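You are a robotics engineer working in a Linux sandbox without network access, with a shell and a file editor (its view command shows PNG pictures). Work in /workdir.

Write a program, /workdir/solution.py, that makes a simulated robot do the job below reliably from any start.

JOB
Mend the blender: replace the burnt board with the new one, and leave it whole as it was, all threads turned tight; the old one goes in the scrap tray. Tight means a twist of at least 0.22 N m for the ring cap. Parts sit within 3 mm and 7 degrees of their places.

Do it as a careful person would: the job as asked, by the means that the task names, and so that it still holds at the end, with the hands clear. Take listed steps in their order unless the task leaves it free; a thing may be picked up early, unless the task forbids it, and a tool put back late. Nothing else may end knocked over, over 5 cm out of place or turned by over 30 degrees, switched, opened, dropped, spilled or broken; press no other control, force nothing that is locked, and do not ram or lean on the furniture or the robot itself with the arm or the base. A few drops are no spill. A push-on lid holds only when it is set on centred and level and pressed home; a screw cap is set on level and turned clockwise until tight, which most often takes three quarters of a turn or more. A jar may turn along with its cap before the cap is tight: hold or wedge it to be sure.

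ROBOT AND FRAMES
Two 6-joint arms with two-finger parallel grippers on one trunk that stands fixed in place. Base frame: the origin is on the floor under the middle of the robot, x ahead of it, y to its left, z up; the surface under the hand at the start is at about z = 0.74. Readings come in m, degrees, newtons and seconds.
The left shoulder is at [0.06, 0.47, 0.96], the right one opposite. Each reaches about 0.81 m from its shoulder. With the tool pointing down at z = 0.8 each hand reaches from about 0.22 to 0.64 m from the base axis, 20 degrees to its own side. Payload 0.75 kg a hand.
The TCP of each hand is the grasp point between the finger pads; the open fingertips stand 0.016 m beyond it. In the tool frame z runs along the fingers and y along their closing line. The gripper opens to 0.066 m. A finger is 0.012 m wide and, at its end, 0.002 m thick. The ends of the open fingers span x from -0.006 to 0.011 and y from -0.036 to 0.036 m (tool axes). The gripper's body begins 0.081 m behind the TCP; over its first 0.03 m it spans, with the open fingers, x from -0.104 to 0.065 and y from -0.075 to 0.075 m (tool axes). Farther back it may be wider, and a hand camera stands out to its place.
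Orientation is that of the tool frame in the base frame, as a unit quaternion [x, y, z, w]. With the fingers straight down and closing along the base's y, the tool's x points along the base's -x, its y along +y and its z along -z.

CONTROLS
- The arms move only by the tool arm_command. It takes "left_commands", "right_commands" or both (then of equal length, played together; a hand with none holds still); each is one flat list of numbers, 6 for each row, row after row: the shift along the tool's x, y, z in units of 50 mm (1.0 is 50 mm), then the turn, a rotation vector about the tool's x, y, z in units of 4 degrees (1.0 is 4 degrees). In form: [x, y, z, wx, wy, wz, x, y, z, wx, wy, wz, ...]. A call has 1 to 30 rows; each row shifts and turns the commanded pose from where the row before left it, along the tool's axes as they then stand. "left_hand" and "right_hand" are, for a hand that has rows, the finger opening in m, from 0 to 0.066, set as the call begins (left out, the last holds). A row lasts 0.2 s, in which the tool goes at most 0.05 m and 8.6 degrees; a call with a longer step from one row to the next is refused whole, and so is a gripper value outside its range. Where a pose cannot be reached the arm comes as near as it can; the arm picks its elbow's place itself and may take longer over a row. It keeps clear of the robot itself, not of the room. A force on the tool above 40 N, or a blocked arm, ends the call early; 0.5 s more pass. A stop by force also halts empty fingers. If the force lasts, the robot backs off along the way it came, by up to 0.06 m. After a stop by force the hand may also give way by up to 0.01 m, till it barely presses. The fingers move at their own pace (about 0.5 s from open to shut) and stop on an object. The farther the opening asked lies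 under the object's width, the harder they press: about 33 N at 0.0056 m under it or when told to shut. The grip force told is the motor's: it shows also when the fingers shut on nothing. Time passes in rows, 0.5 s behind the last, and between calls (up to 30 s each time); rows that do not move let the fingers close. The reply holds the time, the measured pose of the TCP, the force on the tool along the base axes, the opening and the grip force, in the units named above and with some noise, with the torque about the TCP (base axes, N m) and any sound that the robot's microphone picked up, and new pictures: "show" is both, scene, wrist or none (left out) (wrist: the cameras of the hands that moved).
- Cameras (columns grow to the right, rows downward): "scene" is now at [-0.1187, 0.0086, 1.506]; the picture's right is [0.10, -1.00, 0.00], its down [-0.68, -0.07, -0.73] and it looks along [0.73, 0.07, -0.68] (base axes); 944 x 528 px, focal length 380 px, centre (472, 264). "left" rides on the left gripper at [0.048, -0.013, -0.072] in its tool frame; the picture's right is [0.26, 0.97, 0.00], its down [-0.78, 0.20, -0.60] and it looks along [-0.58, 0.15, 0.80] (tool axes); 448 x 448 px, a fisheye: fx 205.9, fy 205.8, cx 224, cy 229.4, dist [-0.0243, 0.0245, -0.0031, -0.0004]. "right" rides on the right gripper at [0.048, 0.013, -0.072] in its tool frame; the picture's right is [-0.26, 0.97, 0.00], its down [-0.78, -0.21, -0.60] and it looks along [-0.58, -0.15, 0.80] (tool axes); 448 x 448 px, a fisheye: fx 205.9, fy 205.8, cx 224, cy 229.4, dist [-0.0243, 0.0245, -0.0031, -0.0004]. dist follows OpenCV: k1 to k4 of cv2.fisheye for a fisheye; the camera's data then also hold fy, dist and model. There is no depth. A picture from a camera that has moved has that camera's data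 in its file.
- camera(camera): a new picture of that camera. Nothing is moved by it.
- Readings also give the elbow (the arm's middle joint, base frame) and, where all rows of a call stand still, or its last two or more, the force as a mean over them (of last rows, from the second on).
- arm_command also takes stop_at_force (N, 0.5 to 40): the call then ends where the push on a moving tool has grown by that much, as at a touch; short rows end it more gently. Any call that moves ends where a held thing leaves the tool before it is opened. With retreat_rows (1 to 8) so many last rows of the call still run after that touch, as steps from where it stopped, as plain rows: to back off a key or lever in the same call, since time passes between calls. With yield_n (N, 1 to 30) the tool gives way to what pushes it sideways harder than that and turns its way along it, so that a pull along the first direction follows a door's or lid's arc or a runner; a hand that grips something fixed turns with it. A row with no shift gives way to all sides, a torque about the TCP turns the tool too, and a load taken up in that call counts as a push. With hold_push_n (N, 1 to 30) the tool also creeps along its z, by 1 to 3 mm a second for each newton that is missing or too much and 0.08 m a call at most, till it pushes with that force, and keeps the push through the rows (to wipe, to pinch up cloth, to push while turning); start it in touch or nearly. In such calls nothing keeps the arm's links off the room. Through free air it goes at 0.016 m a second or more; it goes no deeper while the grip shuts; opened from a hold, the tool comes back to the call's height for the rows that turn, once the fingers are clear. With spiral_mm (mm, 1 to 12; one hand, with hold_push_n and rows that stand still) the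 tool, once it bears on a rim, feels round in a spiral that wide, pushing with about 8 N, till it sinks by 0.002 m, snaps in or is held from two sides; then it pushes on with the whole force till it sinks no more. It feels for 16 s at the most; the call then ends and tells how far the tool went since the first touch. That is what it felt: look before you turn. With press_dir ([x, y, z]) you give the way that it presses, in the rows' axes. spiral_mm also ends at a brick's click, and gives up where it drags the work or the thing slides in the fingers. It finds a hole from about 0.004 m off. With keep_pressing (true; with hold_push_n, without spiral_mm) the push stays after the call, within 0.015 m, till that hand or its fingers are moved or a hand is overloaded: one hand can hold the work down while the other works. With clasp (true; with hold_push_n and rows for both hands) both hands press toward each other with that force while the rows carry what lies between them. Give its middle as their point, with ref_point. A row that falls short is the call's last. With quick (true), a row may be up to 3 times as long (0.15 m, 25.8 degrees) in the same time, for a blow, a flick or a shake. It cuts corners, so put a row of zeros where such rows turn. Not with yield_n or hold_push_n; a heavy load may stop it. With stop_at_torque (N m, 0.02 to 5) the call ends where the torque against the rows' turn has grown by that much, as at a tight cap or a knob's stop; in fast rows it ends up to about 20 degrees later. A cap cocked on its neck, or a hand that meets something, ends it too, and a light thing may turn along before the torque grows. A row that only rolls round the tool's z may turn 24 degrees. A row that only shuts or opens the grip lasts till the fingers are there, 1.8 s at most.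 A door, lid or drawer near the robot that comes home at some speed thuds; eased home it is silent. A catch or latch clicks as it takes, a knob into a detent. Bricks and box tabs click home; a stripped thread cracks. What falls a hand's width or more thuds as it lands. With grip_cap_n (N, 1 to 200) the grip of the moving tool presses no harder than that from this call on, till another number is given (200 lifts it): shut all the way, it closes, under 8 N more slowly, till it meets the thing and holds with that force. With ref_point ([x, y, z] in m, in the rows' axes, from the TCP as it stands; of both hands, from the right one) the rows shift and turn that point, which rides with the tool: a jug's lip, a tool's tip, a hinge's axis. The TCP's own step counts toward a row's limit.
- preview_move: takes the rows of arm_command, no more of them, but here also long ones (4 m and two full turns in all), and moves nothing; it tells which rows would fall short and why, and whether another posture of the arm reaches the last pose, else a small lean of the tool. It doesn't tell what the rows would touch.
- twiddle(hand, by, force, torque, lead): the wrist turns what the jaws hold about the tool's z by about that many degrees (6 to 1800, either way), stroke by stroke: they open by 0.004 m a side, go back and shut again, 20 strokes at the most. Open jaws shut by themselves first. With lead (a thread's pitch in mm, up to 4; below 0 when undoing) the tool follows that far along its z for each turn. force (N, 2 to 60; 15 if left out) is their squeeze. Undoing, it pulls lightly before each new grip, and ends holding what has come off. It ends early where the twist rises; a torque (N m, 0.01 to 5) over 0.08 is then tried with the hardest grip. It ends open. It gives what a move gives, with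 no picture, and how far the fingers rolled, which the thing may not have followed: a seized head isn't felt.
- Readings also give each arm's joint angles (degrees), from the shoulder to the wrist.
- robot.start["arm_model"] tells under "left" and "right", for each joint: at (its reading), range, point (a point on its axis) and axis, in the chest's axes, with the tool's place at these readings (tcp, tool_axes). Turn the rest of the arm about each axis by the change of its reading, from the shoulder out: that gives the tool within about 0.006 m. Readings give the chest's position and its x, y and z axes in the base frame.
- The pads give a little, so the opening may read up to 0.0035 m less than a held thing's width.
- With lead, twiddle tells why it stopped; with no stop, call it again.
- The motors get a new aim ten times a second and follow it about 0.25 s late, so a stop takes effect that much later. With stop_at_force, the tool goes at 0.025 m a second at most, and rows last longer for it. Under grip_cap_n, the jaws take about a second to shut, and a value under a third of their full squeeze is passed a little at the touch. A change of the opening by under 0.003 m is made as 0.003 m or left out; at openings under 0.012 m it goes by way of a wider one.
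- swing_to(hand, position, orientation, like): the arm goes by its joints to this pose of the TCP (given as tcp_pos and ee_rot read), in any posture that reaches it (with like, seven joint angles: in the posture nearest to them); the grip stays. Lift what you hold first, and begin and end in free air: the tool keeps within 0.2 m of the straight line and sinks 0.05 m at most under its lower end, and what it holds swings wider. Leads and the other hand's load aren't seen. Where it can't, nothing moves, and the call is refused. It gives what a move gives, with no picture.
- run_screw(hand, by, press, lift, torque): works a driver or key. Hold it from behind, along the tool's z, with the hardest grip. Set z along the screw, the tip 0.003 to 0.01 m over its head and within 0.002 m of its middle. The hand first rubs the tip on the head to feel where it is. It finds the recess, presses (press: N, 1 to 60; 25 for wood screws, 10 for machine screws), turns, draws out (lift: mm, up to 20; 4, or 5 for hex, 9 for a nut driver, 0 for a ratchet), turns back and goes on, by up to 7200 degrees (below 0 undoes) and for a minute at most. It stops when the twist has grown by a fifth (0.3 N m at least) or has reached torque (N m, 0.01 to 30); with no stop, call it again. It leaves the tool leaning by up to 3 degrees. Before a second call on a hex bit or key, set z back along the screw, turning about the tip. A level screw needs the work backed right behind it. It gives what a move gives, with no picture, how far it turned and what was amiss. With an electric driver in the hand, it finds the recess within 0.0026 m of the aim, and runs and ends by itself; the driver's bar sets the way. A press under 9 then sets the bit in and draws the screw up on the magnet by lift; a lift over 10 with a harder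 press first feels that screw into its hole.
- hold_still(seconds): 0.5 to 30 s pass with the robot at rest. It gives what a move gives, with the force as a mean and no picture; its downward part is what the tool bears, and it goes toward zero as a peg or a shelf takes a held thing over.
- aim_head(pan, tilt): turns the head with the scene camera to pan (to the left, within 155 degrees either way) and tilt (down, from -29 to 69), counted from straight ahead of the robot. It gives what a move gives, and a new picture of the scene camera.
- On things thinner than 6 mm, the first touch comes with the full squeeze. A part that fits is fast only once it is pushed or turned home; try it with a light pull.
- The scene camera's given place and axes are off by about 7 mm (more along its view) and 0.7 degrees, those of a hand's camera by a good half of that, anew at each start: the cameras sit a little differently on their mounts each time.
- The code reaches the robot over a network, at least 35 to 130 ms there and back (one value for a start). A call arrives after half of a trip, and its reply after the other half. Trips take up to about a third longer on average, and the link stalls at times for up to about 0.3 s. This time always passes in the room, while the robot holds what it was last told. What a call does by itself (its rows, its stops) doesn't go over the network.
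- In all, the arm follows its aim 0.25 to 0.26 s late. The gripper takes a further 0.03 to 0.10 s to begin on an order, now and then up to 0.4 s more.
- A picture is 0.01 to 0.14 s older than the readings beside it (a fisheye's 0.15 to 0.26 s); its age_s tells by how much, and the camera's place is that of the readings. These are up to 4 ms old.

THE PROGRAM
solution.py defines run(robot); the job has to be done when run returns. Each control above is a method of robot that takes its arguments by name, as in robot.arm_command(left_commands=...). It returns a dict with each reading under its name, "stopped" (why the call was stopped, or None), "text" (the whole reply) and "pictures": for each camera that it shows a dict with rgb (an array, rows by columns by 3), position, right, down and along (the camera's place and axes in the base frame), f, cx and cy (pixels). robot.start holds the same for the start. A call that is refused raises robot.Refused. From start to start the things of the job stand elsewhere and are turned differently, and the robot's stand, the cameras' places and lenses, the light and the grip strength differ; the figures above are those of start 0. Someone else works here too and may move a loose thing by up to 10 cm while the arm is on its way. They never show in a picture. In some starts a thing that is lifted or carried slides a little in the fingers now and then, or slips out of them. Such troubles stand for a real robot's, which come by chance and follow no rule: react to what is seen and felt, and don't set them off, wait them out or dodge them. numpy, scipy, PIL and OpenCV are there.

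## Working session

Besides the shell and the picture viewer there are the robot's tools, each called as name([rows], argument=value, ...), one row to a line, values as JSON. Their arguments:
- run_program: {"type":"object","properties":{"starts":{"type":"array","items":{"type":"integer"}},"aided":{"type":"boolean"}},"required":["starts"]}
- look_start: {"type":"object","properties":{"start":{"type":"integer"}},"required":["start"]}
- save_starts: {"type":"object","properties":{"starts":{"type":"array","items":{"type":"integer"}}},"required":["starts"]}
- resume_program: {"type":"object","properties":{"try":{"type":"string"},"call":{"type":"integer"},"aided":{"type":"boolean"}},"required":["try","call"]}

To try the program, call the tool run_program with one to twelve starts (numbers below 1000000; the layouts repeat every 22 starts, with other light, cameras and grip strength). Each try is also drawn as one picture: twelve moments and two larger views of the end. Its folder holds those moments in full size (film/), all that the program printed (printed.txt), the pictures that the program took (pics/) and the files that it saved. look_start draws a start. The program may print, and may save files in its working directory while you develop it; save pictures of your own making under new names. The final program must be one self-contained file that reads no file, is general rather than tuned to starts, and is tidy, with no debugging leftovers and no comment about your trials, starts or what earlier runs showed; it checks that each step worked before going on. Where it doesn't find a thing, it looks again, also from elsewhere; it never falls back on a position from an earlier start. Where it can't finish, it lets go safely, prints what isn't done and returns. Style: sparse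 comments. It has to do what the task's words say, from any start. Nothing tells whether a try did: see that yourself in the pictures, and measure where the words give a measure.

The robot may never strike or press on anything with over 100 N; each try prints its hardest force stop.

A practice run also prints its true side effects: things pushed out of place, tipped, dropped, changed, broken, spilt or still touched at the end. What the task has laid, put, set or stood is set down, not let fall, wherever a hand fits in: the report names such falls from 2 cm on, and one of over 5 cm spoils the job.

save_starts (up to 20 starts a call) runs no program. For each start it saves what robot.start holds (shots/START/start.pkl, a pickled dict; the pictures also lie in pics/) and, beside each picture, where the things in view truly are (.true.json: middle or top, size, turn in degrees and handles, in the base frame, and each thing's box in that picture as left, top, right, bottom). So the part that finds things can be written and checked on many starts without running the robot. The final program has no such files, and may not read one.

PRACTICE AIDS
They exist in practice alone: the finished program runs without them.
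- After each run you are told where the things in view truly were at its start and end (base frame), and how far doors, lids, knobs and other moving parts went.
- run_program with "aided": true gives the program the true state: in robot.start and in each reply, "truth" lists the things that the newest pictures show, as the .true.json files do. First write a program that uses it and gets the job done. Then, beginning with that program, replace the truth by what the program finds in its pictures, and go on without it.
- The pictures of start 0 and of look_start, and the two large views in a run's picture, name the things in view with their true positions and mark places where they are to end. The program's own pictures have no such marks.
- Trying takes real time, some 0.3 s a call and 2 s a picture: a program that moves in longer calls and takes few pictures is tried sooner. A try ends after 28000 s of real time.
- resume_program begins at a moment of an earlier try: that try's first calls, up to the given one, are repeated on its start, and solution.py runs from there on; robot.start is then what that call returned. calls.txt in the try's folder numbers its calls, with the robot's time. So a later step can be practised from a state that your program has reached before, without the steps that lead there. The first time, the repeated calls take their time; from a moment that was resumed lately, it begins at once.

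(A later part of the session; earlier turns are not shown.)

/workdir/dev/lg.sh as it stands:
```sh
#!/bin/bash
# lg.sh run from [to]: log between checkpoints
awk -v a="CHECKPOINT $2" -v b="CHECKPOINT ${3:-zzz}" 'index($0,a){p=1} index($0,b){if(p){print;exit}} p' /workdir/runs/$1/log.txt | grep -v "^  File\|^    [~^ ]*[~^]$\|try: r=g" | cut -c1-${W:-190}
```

View /tmp/a.png

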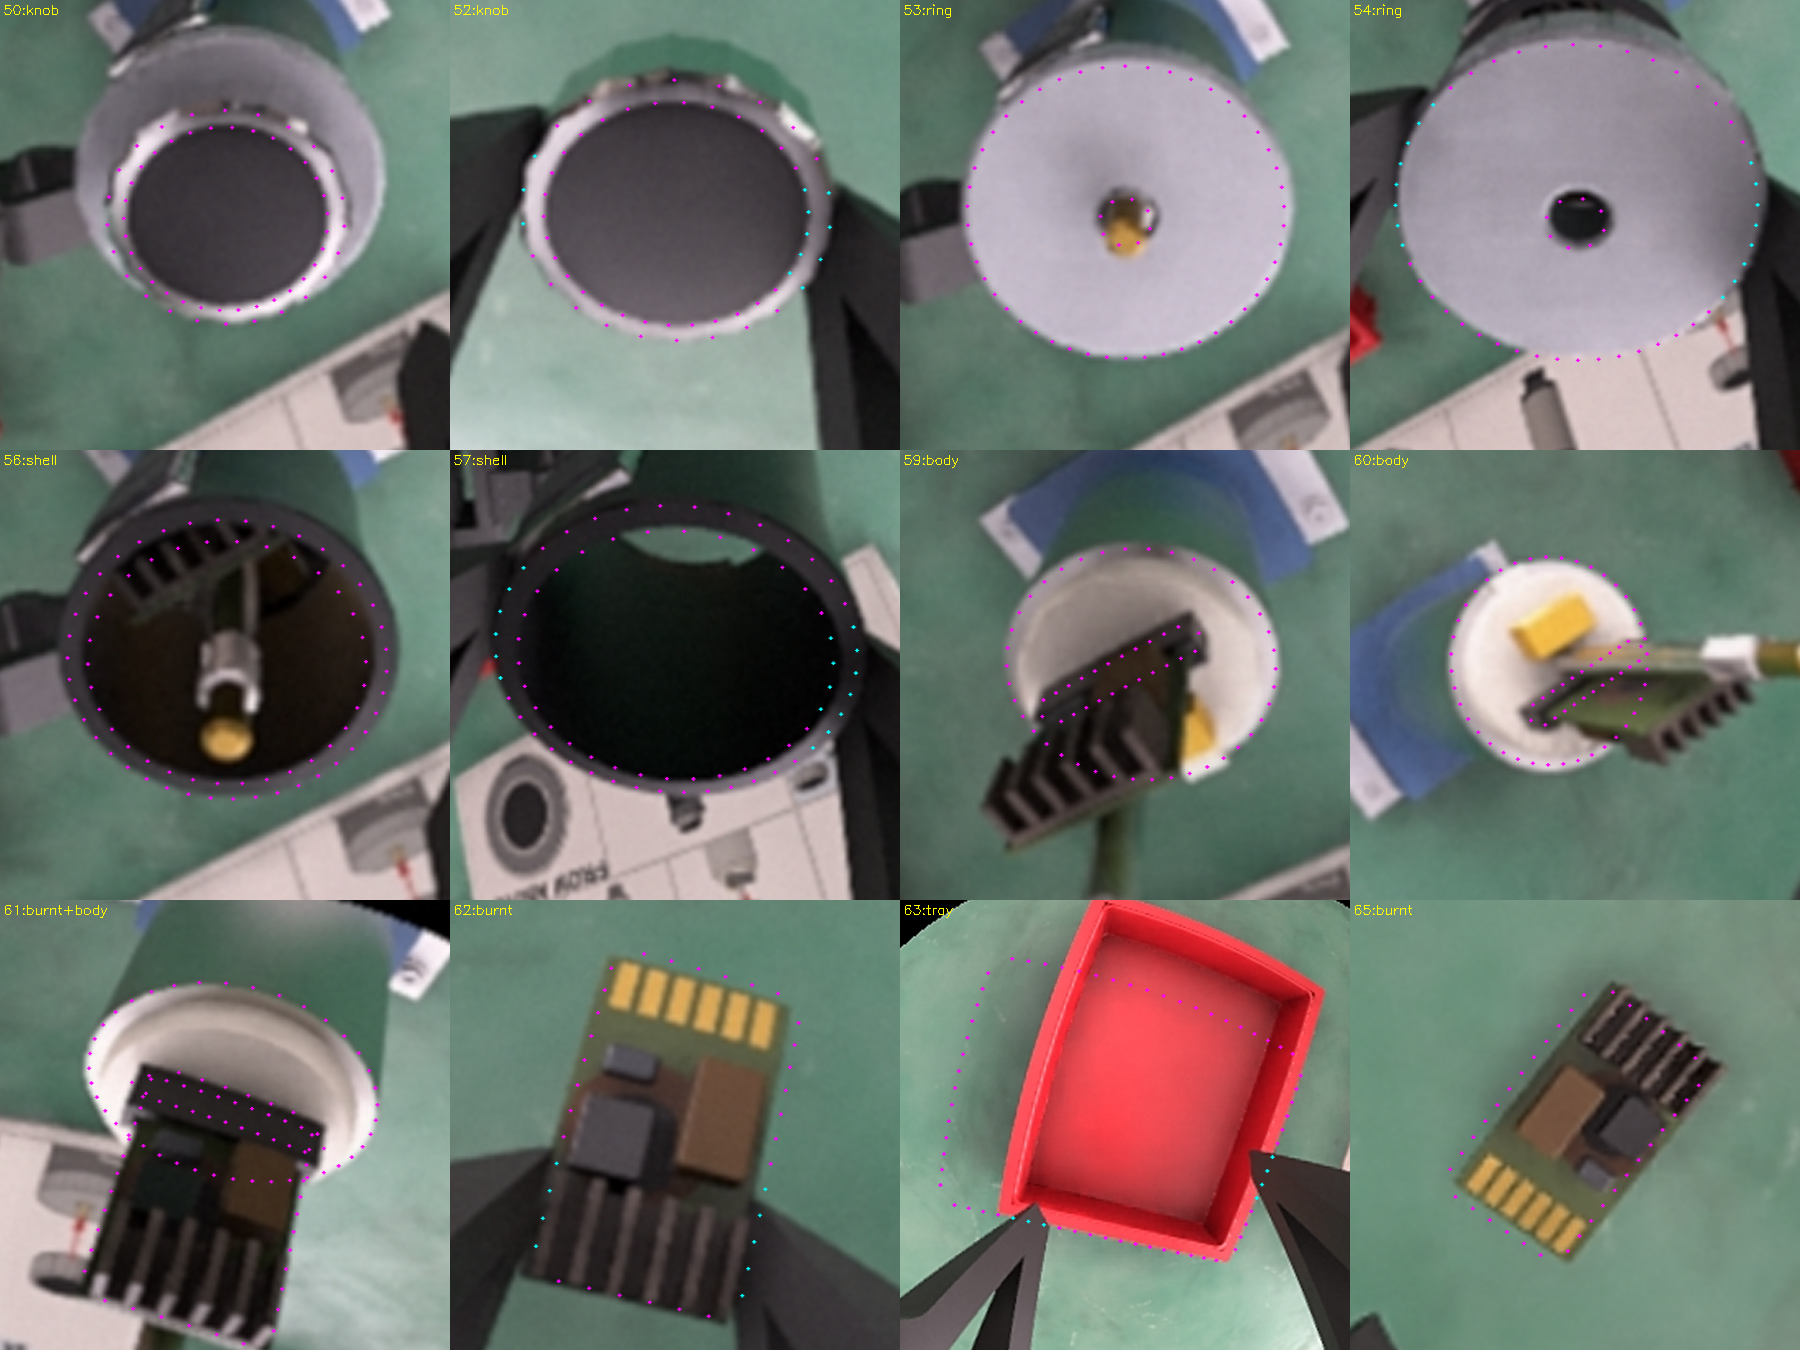

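```bash
cd /workdir; dev/lg.sh 032_start0 hold_body scrap_burnt | grep -v "pic \|travel ->" | awk '/line ->/{last=$0; n++; next} {if(n) print "      [" n " lines] " last; n=0; print}' | sed 's/  */ /g' | cut -c1-165 | grep -v "grip -> l (0.066" | head -150
```

```text
== CHECKPOINT hold_body call 249 t 573.2 real 206 cpu 15
grip -> r (0.066,) 0.0658 0.1N
 [7 lines] line -> r (417.5 58.5 845.5) err (0.4 -1.0 1.3) F [-6.4, -8.6, 4.2] Tz -0.01
grip -> r (0,) 0.0553 33.4N
== CHECKPOINT remove_knob call 263 t 599.6 real 213 cpu 15
inspect knob (423.5 67.3 967.0)[yaw -0.5 z [ 0. 0. 90.]] TRUE [0.421, 0.069, 0.96] yaw -90.0 tilt 0 z [0.953, 0.967]
 search [('0.63', '(424.5 66.3 967.0)', 0)]
 refine 0.96 moved (-0.7 -0.0 1.1) [-0. 0. -0.]
inspect -> True knob (423.9 66.3 968.1)[yaw -0.5 z [-0. -0. 90.]] TRUE [0.421, 0.07, 0.96] yaw -90.0 tilt 0 z [0.954, 0.967]
take knob (423.9 66.3 968.1)[yaw -48.0 z [ 0. 0. 90.]] TRUE [0.421, 0.07, 0.96] yaw -90.0 tilt 0 z [0.954, 0.967]
 grip -> l (0.055999999999999994,) 0.0556 0.2N
 [3 lines] line -> l (425.7 64.2 1008.3) err (0.4 -0.5 0.4) F [12.4, -13.0, 4.2] Tz 0.00
 glance knob (423.9 66.3 968.1)[yaw -48.0 z [ 0. 0. 90.]] TRUE [0.421, 0.07, 0.96] yaw -90.0 tilt 0 z [0.954, 0.967]
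 refine 0.86 moved (-0.2 0.4 -0.3) [ 0. -0. -0.]
 glance -> None knob (423.7 66.7 967.7)[yaw -48.0 z [ 0. 0. 90.]] TRUE [0.421, 0.07, 0.96] yaw -90.0 tilt 0 z [0.954, 0.967]
 close_on knob (423.7 66.7 967.7)[yaw -48.0 z [ 0. 0. 90.]] TRUE [0.421, 0.07, 0.96] yaw -90.0 tilt 0 z [0.954, 0.967]
 [8 lines] line -> l (425.5 64.6 973.0) err (1.3 0.6 -1.5) F [-2.7, 3.9, -1.0] Tz -0.02
 grip -> l (0,) 0.0367 33.4N
 close_on -> None knob (423.7 66.7 967.7)[yaw -48.0 z [ 0. 0. 90.]] TRUE [0.421, 0.069, 0.96] yaw -90.0 tilt 0 z [0.954, 0.967]
take -> None knob (423.7 66.7 967.7)[yaw -48.0 z [ 0. 0. 90.]] TRUE [0.421, 0.069, 0.96] yaw -90.0 tilt 0 z [0.954, 0.967]
pull_off knob grasp (-0.1 -0.2 -7.2)
 !! heard: pop
 [3 lines] line -> l (425.3 64.6 1007.2) err (-0.9 -0.3 1.5) F [-8.9, 10.6, -4.0] Tz -0.01
 check_hold knob grasp (-0.1 -0.2 -7.2)
 refine 0.73 moved (-0.0 -0.1 0.0) [-0. -0.2 0. ]
 check_hold -> None knob (422.3 66.6 1004.3)[yaw -48.0 z [ 0.1 -0.2 89.8]] TRUE [0.419, 0.07, 0.997] yaw -90.0 tilt 0 z [0.99, 1.003] grasp (-0.2 -0.1 -7.3)
pull_off -> True knob (422.3 66.6 1004.3)[yaw -48.0 z [ 0.1 -0.2 89.8]] TRUE [0.419, 0.07, 0.997] yaw -90.0 tilt 0 z [0.99, 1.003] grasp (-0.2 -0.1 -7.3)
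put knob grasp (-0.2 -0.1 -7.3)
 check_hold knob grasp (-0.2 -0.1 -7.3)
 refine 0.89 moved (-0.0 0.0 -0.1) [-0. 0. 0.]
 check_hold -> None knob (434.5 458.2 794.1)[yaw -1.7 z [ 0.1 -0.2 89.8]] TRUE [0.429, 0.46, 0.786] yaw -44.0 tilt 0 z [0.779, 0.793] grasp (-0.2 -0.2 -7.1)
 [5 lines] line -> l (432.6 459.8 756.6) err (5.1 -0.4 3.8) F [-7.9, 1.3, 4.1] Tz 0.02
 let_go knob grasp (-0.2 -0.2 -7.1)
 grip -> l (0.052700000000000004,) 0.0528 0.0N
 [1 lines] line -> l (438.1 460.3 795.5) err (5.8 -0.9 4.5) F [-2.0, -0.3, -5.9] Tz -0.02
 let_go -> None knob (435.4 459.9 755.8)[yaw -1.8 z [ 0.6 0.2 89.4]] TRUE [0.43, 0.462, 0.746] yaw -44.0 tilt 0 z [0.74, 0.753]
put -> None knob (435.4 459.9 753.0)[yaw -1.5 z [ 0. 0. 90.]] TRUE [0.43, 0.462, 0.746] yaw -44.0 tilt 0 z [0.74, 0.753]
== CHECKPOINT remove_ring call 301 t 679.0 real 267 cpu 15
take ring cap (423.9 66.3 954.1)[yaw -48.0 z [ 0. 0. 90.]] TRUE [0.42, 0.07, 0.947] yaw -90.0 tilt 0 z [0.941, 0.953]
 [2 lines] line -> l (426.3 63.6 994.6) err (-0.4 0.0 -0.3) F [0.5, -0.2, -5.0] Tz -0.01
 glance ring cap (423.9 66.3 954.1)[yaw -48.0 z [ 0. 0. 90.]] TRUE [0.42, 0.07, 0.947] yaw -90.0 tilt 0 z [0.941, 0.953]
 refine 0.91 moved (-0.6 0.8 0.9) [0. 0. 0.]
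 glance -> None ring cap (423.2 67.1 955.0)[yaw -48.0 z [-0. 0. 90.]] TRUE [0.42, 0.07, 0.947] yaw -90.0 tilt 0 z [0.941, 0.953]
 close_on ring cap (423.2 67.1 955.0)[yaw -48.0 z [-0. 0. 90.]] TRUE [0.42, 0.07, 0.947] yaw -90.0 tilt 0 z [0.941, 0.953]
 [6 lines] line -> l (425.6 64.4 960.5) err (-0.0 -0.4 -0.4) F [15.1, -15.3, 4.7] Tz -0.01
 grip -> l (0,) 0.0508 33.2N
 close_on -> None ring cap (423.2 67.1 955.0)[yaw -48.0 z [-0. 0. 90.]] TRUE [0.42, 0.07, 0.947] yaw -90.0 tilt 0 z [0.941, 0.953]
take -> None ring cap (423.2 67.1 955.0)[yaw -48.0 z [-0. 0. 90.]] TRUE [0.42, 0.07, 0.947] yaw -90.0 tilt 0 z [0.941, 0.953]
wind -> 0 60 off (-0.3 0.0 -3.7) F [12.3, -14.0, 0.1] Tz -0.18 lag6 -0.6 w 0.0508
wind -> 60 -60 off (-0.0 -0.9 -2.1) F [14.6, -15.9, 3.2] Tz 0.03 lag6 0.3 w 0.0658
 [3 lines] line -> l (422.1 63.7 960.7) err (0.6 -2.4 0.6) F [-11.6, 13.9, -3.8] Tz -0.01
grip -> l (0,) 0.0508 33.0N
wind -> -60 60 off (1.1 1.5 2.2) F [-7.0, 8.0, -9.5] Tz -0.05 lag6 -0.3 w 0.0508
wind -> 60 -60 off (0.3 -1.2 -2.5) F [11.0, -11.6, 0.7] Tz 0.03 lag6 0.4 w 0.0658
 [3 lines] line -> l (422.1 63.7 961.1) err (0.5 -1.7 1.2) F [-12.5, 14.3, -5.2] Tz 0.02
grip -> l (0,) 0.0508 32.9N
wind -> -60 60 off (1.2 1.2 2.0) F [10.7, -10.7, 1.2] Tz -0.07 lag6 -0.7 w 0.0508
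wind -> 60 -60 off (-0.9 1.2 0.7) F [-2.9, 4.3, -4.4] Tz 0.03 lag6 0.0 w 0.0658
 [3 lines] line -> l (422.1 63.7 961.5) err (0.3 0.1 0.4) F [-2.3, 3.1, 1.3] Tz 0.01
grip -> l (0,) 0.0508 33.1N
wind -> -60 60 off (-0.1 0.9 0.4) F [12.7, -14.9, 1.1] Tz -0.04 lag6 -0.6 w 0.0508
wind -> 60 -60 off (-1.6 0.5 0.1) F [14.3, -16.9, 3.8] Tz 0.05 lag6 0.2 w 0.0658
 [3 lines] line -> l (422.1 63.7 962.0) err (-0.7 1.0 -4.6) F [-12.7, 15.0, -4.9] Tz 0.04
grip -> l (0,) 0.0508 33.1N
wind -> -60 60 off (-1.7 -0.5 -4.5) F [11.2, -14.5, -2.3] Tz -0.10 lag6 -0.5 w 0.0508
wind -> 60 -60 off (-1.6 0.9 0.3) F [13.5, -15.9, 3.0] Tz 0.00 lag6 0.3 w 0.0658
 [3 lines] line -> l (422.1 63.7 962.4) err (0.6 0.8 -0.9) F [-12.5, 14.6, -5.1] Tz -0.01
grip -> l (0,) 0.0508 33.0N
wind -> -60 60 off (-2.4 -0.0 -0.0) F [3.3, -5.3, -4.0] Tz -0.03 lag6 -0.2 w 0.0508
wind -> 60 -60 off (-1.7 0.8 -0.4) F [14.7, -15.3, 4.0] Tz 0.05 lag6 0.2 w 0.0658
 [3 lines] line -> l (422.1 63.7 962.8) err (-1.2 1.1 -1.7) F [-7.9, 10.0, -2.6] Tz -0.02
grip -> l (0,) 0.0508 32.9N
wind -> -60 60 off (-3.0 -0.2 -2.3) F [15.4, -18.0, 2.6] Tz -0.06 lag6 -0.4 w 0.0508
wind -> 60 -60 off (-1.9 1.0 -0.1) F [14.2, -14.8, 3.6] Tz 0.06 lag6 0.4 w 0.0658
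 [3 lines] line -> l (422.1 63.7 963.2) err (-0.9 0.2 1.4) F [-2.7, 1.5, -5.5] Tz 0.01
grip -> l (0,) 0.0508 32.8N
wind -> -60 60 off (-1.9 -0.3 3.4) F [9.4, -12.7, 3.5] Tz -0.03 lag6 -0.2 w 0.0508
wind -> 60 -60 off (-2.9 0.5 -0.8) F [-0.8, 1.3, -3.8] Tz 0.02 lag6 0.4 w 0.0658
 [3 lines] line -> l (422.1 63.7 963.6) err (-0.4 2.1 1.9) F [8.2, -9.3, 0.1] Tz 0.02
grip -> l (0,) 0.0508 33.4N
wind -> -60 60 off (-2.5 -1.0 1.6) F [11.5, -16.2, 6.3] Tz -0.02 lag6 -0.1 w 0.0508
wind -> 60 -60 off (-3.2 0.5 -3.1) F [1.6, -1.6, -2.8] Tz 0.00 lag6 0.4 w 0.0658
 [3 lines] line -> l (422.1 63.7 964.0) err (1.1 1.3 0.3) F [-8.8, 9.3, -3.4] Tz 0.02
grip -> l (0,) 0.0508 33.3N
wind -> -60 60 off (-2.3 -0.0 0.5) F [10.6, -14.1, 3.6] Tz 0.02 lag6 -0.3 w 0.0508
wind -> 60 -60 off (-3.3 0.8 -6.2) F [14.5, -16.3, 3.8] Tz 0.03 lag6 0.5 w 0.0658
 [3 lines] line -> l (422.1 63.7 964.5) err (-0.0 0.6 1.5) F [-4.3, 4.2, -5.9] Tz 0.01
grip -> l (0,) 0.0508 32.8N
wind -> -60 60 off (-1.5 0.5 1.4) F [5.1, -5.6, -0.9] Tz -0.02 lag6 -0.1 w 0.0508
wind -> 60 0 off (-1.6 2.5 -3.1) F [-5.5, 6.7, -1.0] Tz -0.01 lag6 0.3 w 0.0658
 [3 lines] line -> l (425.6 64.4 964.5) err (-1.3 1.9 -3.8) F [-13.0, 15.3, -4.8] Tz 0.00
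grip -> l (0,) 0.0508 33.0N
pull_off ring cap grasp (-3.7 0.3 -10.2)
 [3 lines] line -> l (423.5 67.2 995.2) err (-1.1 1.7 -1.9) F [-13.5, 16.1, -6.5] Tz 0.00
 check_hold ring cap grasp (-3.7 0.3 -10.2)
 refine 0.70 moved (-0.3 1.0 0.4) [-0. -0.1 -0. ]
 refine 0.68 moved (-1.0 1.5 1.6) [ 0.1 -9.6 0. ]
 refine 0.56 moved (0.3 0.4 -0.6) [ 0.1 3.8 -0. ]
 refine 0.53 moved (1.0 -0.6 2.0) [ 0. -4.1 -0. ]
 refine 0.35 moved (-1.3 2.5 0.6) [ 0. -1.7 -0. ]
 refine 0.53 moved (-0.4 -0.3 1.3) [ 0. -2.4 0. ]
 refine 0.50 moved (0.5 -0.8 1.2) [-0. -4.9 0. ]
 refine 0.72 moved (1.6 -1.3 1.4) [ 0.1 -9.1 0. ]
 refine 0.48 moved (1.2 -1.3 0.2) [-0. 2.7 -0. ]
 refine 0.30 moved (0.5 -1.4 -0.2) [-0. -0.8 0. ]
 refine 0.30 moved (0.9 -0.0 -0.1) [ 0.1 0.6 -0. ]
 refine 0.11 moved (-0.5 -1.1 0.2) [-0. -0. 0.]
 refine 0.36 moved (-1.6 2.8 -0.3) [ 0. 2.8 -0. ]
 refine 0.30 moved (0.1 1.2 -0.4) [ 0. -0.6 -0. ]
 refine 0.49 moved (-1.2 2.3 -1.3) [ 0. 2.3 -0. ]
 refine 0.53 moved (-1.4 2.1 1.6) [ 0. -5. -0.]
 refine 0.20 moved (1.4 -1.5 0.1) [-0. -2.5 -0. ]
 refine 0.42 moved (-0.5 1.2 0.3) [ 0. 1.8 -0. ]
 check_hold -> None ring cap (421.3 71.1 993.2)[yaw -47.9 z [-3.7 0.2 86.3]] TRUE [0.419, 0.073, 0.984] yaw 85.0 tilt 1 z [0.977, 0.99] grasp (-1.6 -0.0 -11.6)
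pull_off -> True ring cap (421.3 71.1 993.2)[yaw -47.9 z [-3.7 0.2 86.3]] TRUE [0.419, 0.073, 0.984] yaw 85.0 tilt 1 z [0.977, 0.99] grasp (-1.6 -0.0 -11.6)
put ring cap grasp (-1.6 -0.0 -11.6)
 check_hold ring cap grasp (-1.6 -0.0 -11.6)
 refine 0.90 moved (0.4 -0.2 0.0) [-0. -1.1 0. ]
 check_hold -> None ring cap (404.9 549.9 796.3)[yaw 13.2 z [ 0.7 -0.2 89.3]] TRUE [0.401, 0.552, 0.786] yaw 146.0 tilt 2 z [0.779, 0.794] grasp (-2.0 0.2 -11.6)
 [4 lines] line -> l (401.4 550.6 756.1) err (5.3 1.4 2.9) F [-8.0, -1.2, 6.6] Tz -0.07
 let_go ring cap grasp (-2.0 0.2 -11.6)
 [1 lines] line -> l (406.5 552.2 794.4) err (3.5 0.8 2.7) F [-1.6, 0.3, -5.7] Tz 0.03
 let_go -> None ring cap (404.9 550.8 759.1)[yaw 13.3 z [ 0.3 -0.1 89.7]] TRUE [0.401, 0.553, 0.746] yaw 146.0 tilt 0 z [0.74, 0.752]
put -> None ring cap (404.9 550.8 752.0)[yaw 13.2 z [ 0. 0. 90.]] TRUE [0.401, 0.553, 0.746] yaw 146.0 tilt 0 z [0.74, 0.752]
== CHECKPOINT remove_shell call 427 t 965.6 real 488 cpu 16
take shell (423.9 66.3 942.1)[yaw -48.0 z [ 0. 0. 90.]] TRUE [0.419, 0.07, 0.904] yaw -86.0 tilt 0 z [0.866, 0.941]
 [2 lines] line -> l (425.2 64.8 979.0) err (-1.2 -1.4 0.4) F [-6.8, 6.9, -2.0] Tz 0.02
 glance shell (423.9 66.3 942.1)[yaw -48.0 z [ 0. 0. 90.]] TRUE [0.419, 0.07, 0.904] yaw -86.0 tilt 0 z [0.866, 0.941]
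 refine 0.76 moved (-2.0 1.7 1.5) [ 0. -0.3 0. ]
 glance -> None shell (421.9 68.0 943.6)[yaw -48.0 z [ 0.3 0. 89.7]] TRUE [0.419, 0.07, 0.904] yaw -86.0 tilt 0 z [0.866, 0.941]
 close_on shell (421.9 68.0 943.6)[yaw -48.0 z [ 0.3 0. 89.7]] TRUE [0.419, 0.07, 0.904] yaw -86.0 tilt 0 z [0.866, 0.941]
 [8 lines] line -> l (423.2 66.5 940.5) err (0.5 0.1 1.2) F [1.7, -1.1, -3.6] Tz 0.00
 grip -> l (0,) 0.0511 32.8N
 close_on -> None shell (421.9 68.0 943.6)[yaw -48.0 z [ 0.3 0. 89.7]] TRUE [0.42, 0.07, 0.904] yaw -86.0 tilt 0 z [0.866, 0.941]
take -> None shell (421.9 68.0 943.6)[yaw -48.0 z [ 0.3 0. 89.7]] TRUE [0.42, 0.07, 0.904] yaw -86.0 tilt 0 z [0.866, 0.941]
pull_off shell grasp (0.5 0.5 -13.5)
 [3 lines] line -> l (423.8 66.5 1054.0) err (-0.1 1.8 -3.6) F [-12.9, 14.0, -9.9] Tz 0.02
 check_hold shell grasp (0.5 0.5 -13.5)
 refine 0.52 moved (-0.3 0.5 0.8) [ 0.1 -2.2 -0. ]
 refine 0.36 moved (1.6 -1.1 0.2) [-0. -3.2 0. ]
 refine 0.33 moved (-0.9 0.0 0.0) [-0. 0.2 0. ]
 refine 0.18 moved (0.1 0.7 0.4) [ 0.1 0.8 -0. ]
 refine 0.07 moved (-0.8 -0.8 0.2) [-0.1 0.4 0. ]
 refine 0.14 moved (-0.2 -1.1 0.4) [-0. 0.4 0. ]
 refine 0.37 moved (0.6 -1.1 2.4) [-0.1 -7.1 0. ]
 refine 0.13 moved (-0.1 0.5 0.2) [ 0.1 -1. -0. ]
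 refine 0.26 moved (0.8 -0.4 2.3) [ 0. -3.2 -0. ]
 refine 0.09 moved (0.1 0.1 -0.0) [-0. 0.4 0. ]
 refine 0.18 moved (-0.0 0.2 0.2) [ 0.1 -2.1 -0. ]
 refine 0.08 moved (0.5 0.4 0.2) [ 0. -0.1 -0. ]
```

```bash
cd /workdir && ls -la . src dev && wc -l src/*.py
```

```text
.:
total 44
drwxr-xr-x  8 agent agent 4096 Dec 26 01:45 .
drwxr-xr-x 22 root  root  4096 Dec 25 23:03 ..
drwxr-xr-x  3 agent agent 4096 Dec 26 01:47 dev
drwxr-xr-x  2 agent agent 4096 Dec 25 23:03 pics
drwxr-xr-x 53 agent agent 4096 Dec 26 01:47 runs
drwxr-xr-x 22 agent agent 4096 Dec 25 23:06 shots
-rw-r--r--  1 agent agent   95 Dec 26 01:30 solution.py
drwxr-xr-x  2 agent agent 4096 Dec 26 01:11 src
drwxr-xr-x  3 agent agent 4096 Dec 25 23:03 start0

dev:
total 196
drwxr-xr-x 3 agent agent  4096 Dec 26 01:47 .
drwxr-xr-x 8 agent agent  4096 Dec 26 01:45 ..
drwxr-xr-x 2 agent agent  4096 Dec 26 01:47 __pycache__
-rw-r--r-- 1 agent agent  1091 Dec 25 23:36 cal6.py
-rw-r--r-- 1 agent agent   276 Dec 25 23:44 cmd.pkl
-rw-r--r-- 1 agent agent   276 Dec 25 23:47 cmd013.pkl
-rw-r--r-- 1 agent agent   276 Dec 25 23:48 cmd015.pkl
-rw-r--r-- 1 agent agent 13138 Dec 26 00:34 cmds.pkl
-rw-r--r-- 1 agent agent  7473 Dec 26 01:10 core.py
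-rw-r--r-- 1 agent agent  1162 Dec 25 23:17 crop.py
-rw-r--r-- 1 agent agent  4156 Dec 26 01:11 dry.py
-rw-r--r-- 1 agent agent   823 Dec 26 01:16 dry2.py
-rw-r--r-- 1 agent agent  2637 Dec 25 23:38 feat.py
-rw-r--r-- 1 agent agent  4042 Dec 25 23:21 finger.pkl
-rw-r--r-- 1 agent agent  1349 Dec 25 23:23 fit2.py
-rw-r--r-- 1 agent agent  2146 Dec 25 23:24 fit3.py
-rw-r--r-- 1 agent agent   454 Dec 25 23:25 fit4.py
-rw-r--r-- 1 agent agent  2053 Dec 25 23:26 fit5.py
-rw-r--r-- 1 agent agent  2732 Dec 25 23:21 fit_finger.py
-rw-r--r-- 1 agent agent  4836 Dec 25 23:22 fit_obj.py
-rw-r--r-- 1 agent agent  1406 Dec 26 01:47 ident.py
-rw-r--r-- 1 agent agent  1045 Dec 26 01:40 ident_nudge.py
-rw-r--r-- 1 agent agent   914 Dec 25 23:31 kin0.py
-rwxr-xr-x 1 agent agent   257 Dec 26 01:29 lg.sh
-rw-r--r-- 1 agent agent  5241 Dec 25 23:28 lib0.py
-rw-r--r-- 1 agent agent   718 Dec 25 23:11 mont.py
-rw-r--r-- 1 agent agent   458 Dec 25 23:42 ov.py
-rw-r--r-- 1 agent agent  1059 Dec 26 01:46 ov2.py
-rw-r--r-- 1 agent agent   868 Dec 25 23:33 plot.py
-rw-r--r-- 1 agent agent   760 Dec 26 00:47 t_cal.py
-rw-r--r-- 1 agent agent   780 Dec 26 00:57 t_cloud.py
-rw-r--r-- 1 agent agent  1101 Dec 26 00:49 t_find.py
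-rw-r--r-- 1 agent agent   721 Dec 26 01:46 t_hold.py
-rw-r--r-- 1 agent agent   973 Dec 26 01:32 t_id.py
-rw-r--r-- 1 agent agent  1046 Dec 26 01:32 t_id2.py
-rw-r--r-- 1 agent agent   473 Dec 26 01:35 t_id3.py
-rw-r--r-- 1 agent agent   507 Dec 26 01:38 t_id4.py
-rw-r--r-- 1 agent agent   411 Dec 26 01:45 t_id5.py
-rw-r--r-- 1 agent agent   488 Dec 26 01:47 t_id6.py
-rw-r--r-- 1 agent agent  1009 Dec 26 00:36 top.py
-rw-r--r-- 1 agent agent  4208 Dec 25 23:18 vis0.py

src:
total 84
drwxr-xr-x 2 agent agent  4096 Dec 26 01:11 .
drwxr-xr-x 8 agent agent  4096 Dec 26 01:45 ..
-rw-r--r-- 1 agent agent  1973 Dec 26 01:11 10_geom.py
-rw-r--r-- 1 agent agent 13896 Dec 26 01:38 20_arm.py
-rw-r--r-- 1 agent agent  7856 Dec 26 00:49 30_sight.py
-rw-r--r-- 1 agent agent  3164 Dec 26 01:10 35_things.py
-rw-r--r-- 1 agent agent  5015 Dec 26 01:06 40_calib.py
-rw-r--r-- 1 agent agent 13327 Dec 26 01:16 50_bench.py
-rw-r--r-- 1 agent agent 18151 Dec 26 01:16 60_job.py
   79 src/10_geom.py
  269 src/20_arm.py
  157 src/30_sight.py
   59 src/35_things.py
   87 src/40_calib.py
  257 src/50_bench.py
  383 src/60_job.py
 1291 total
```

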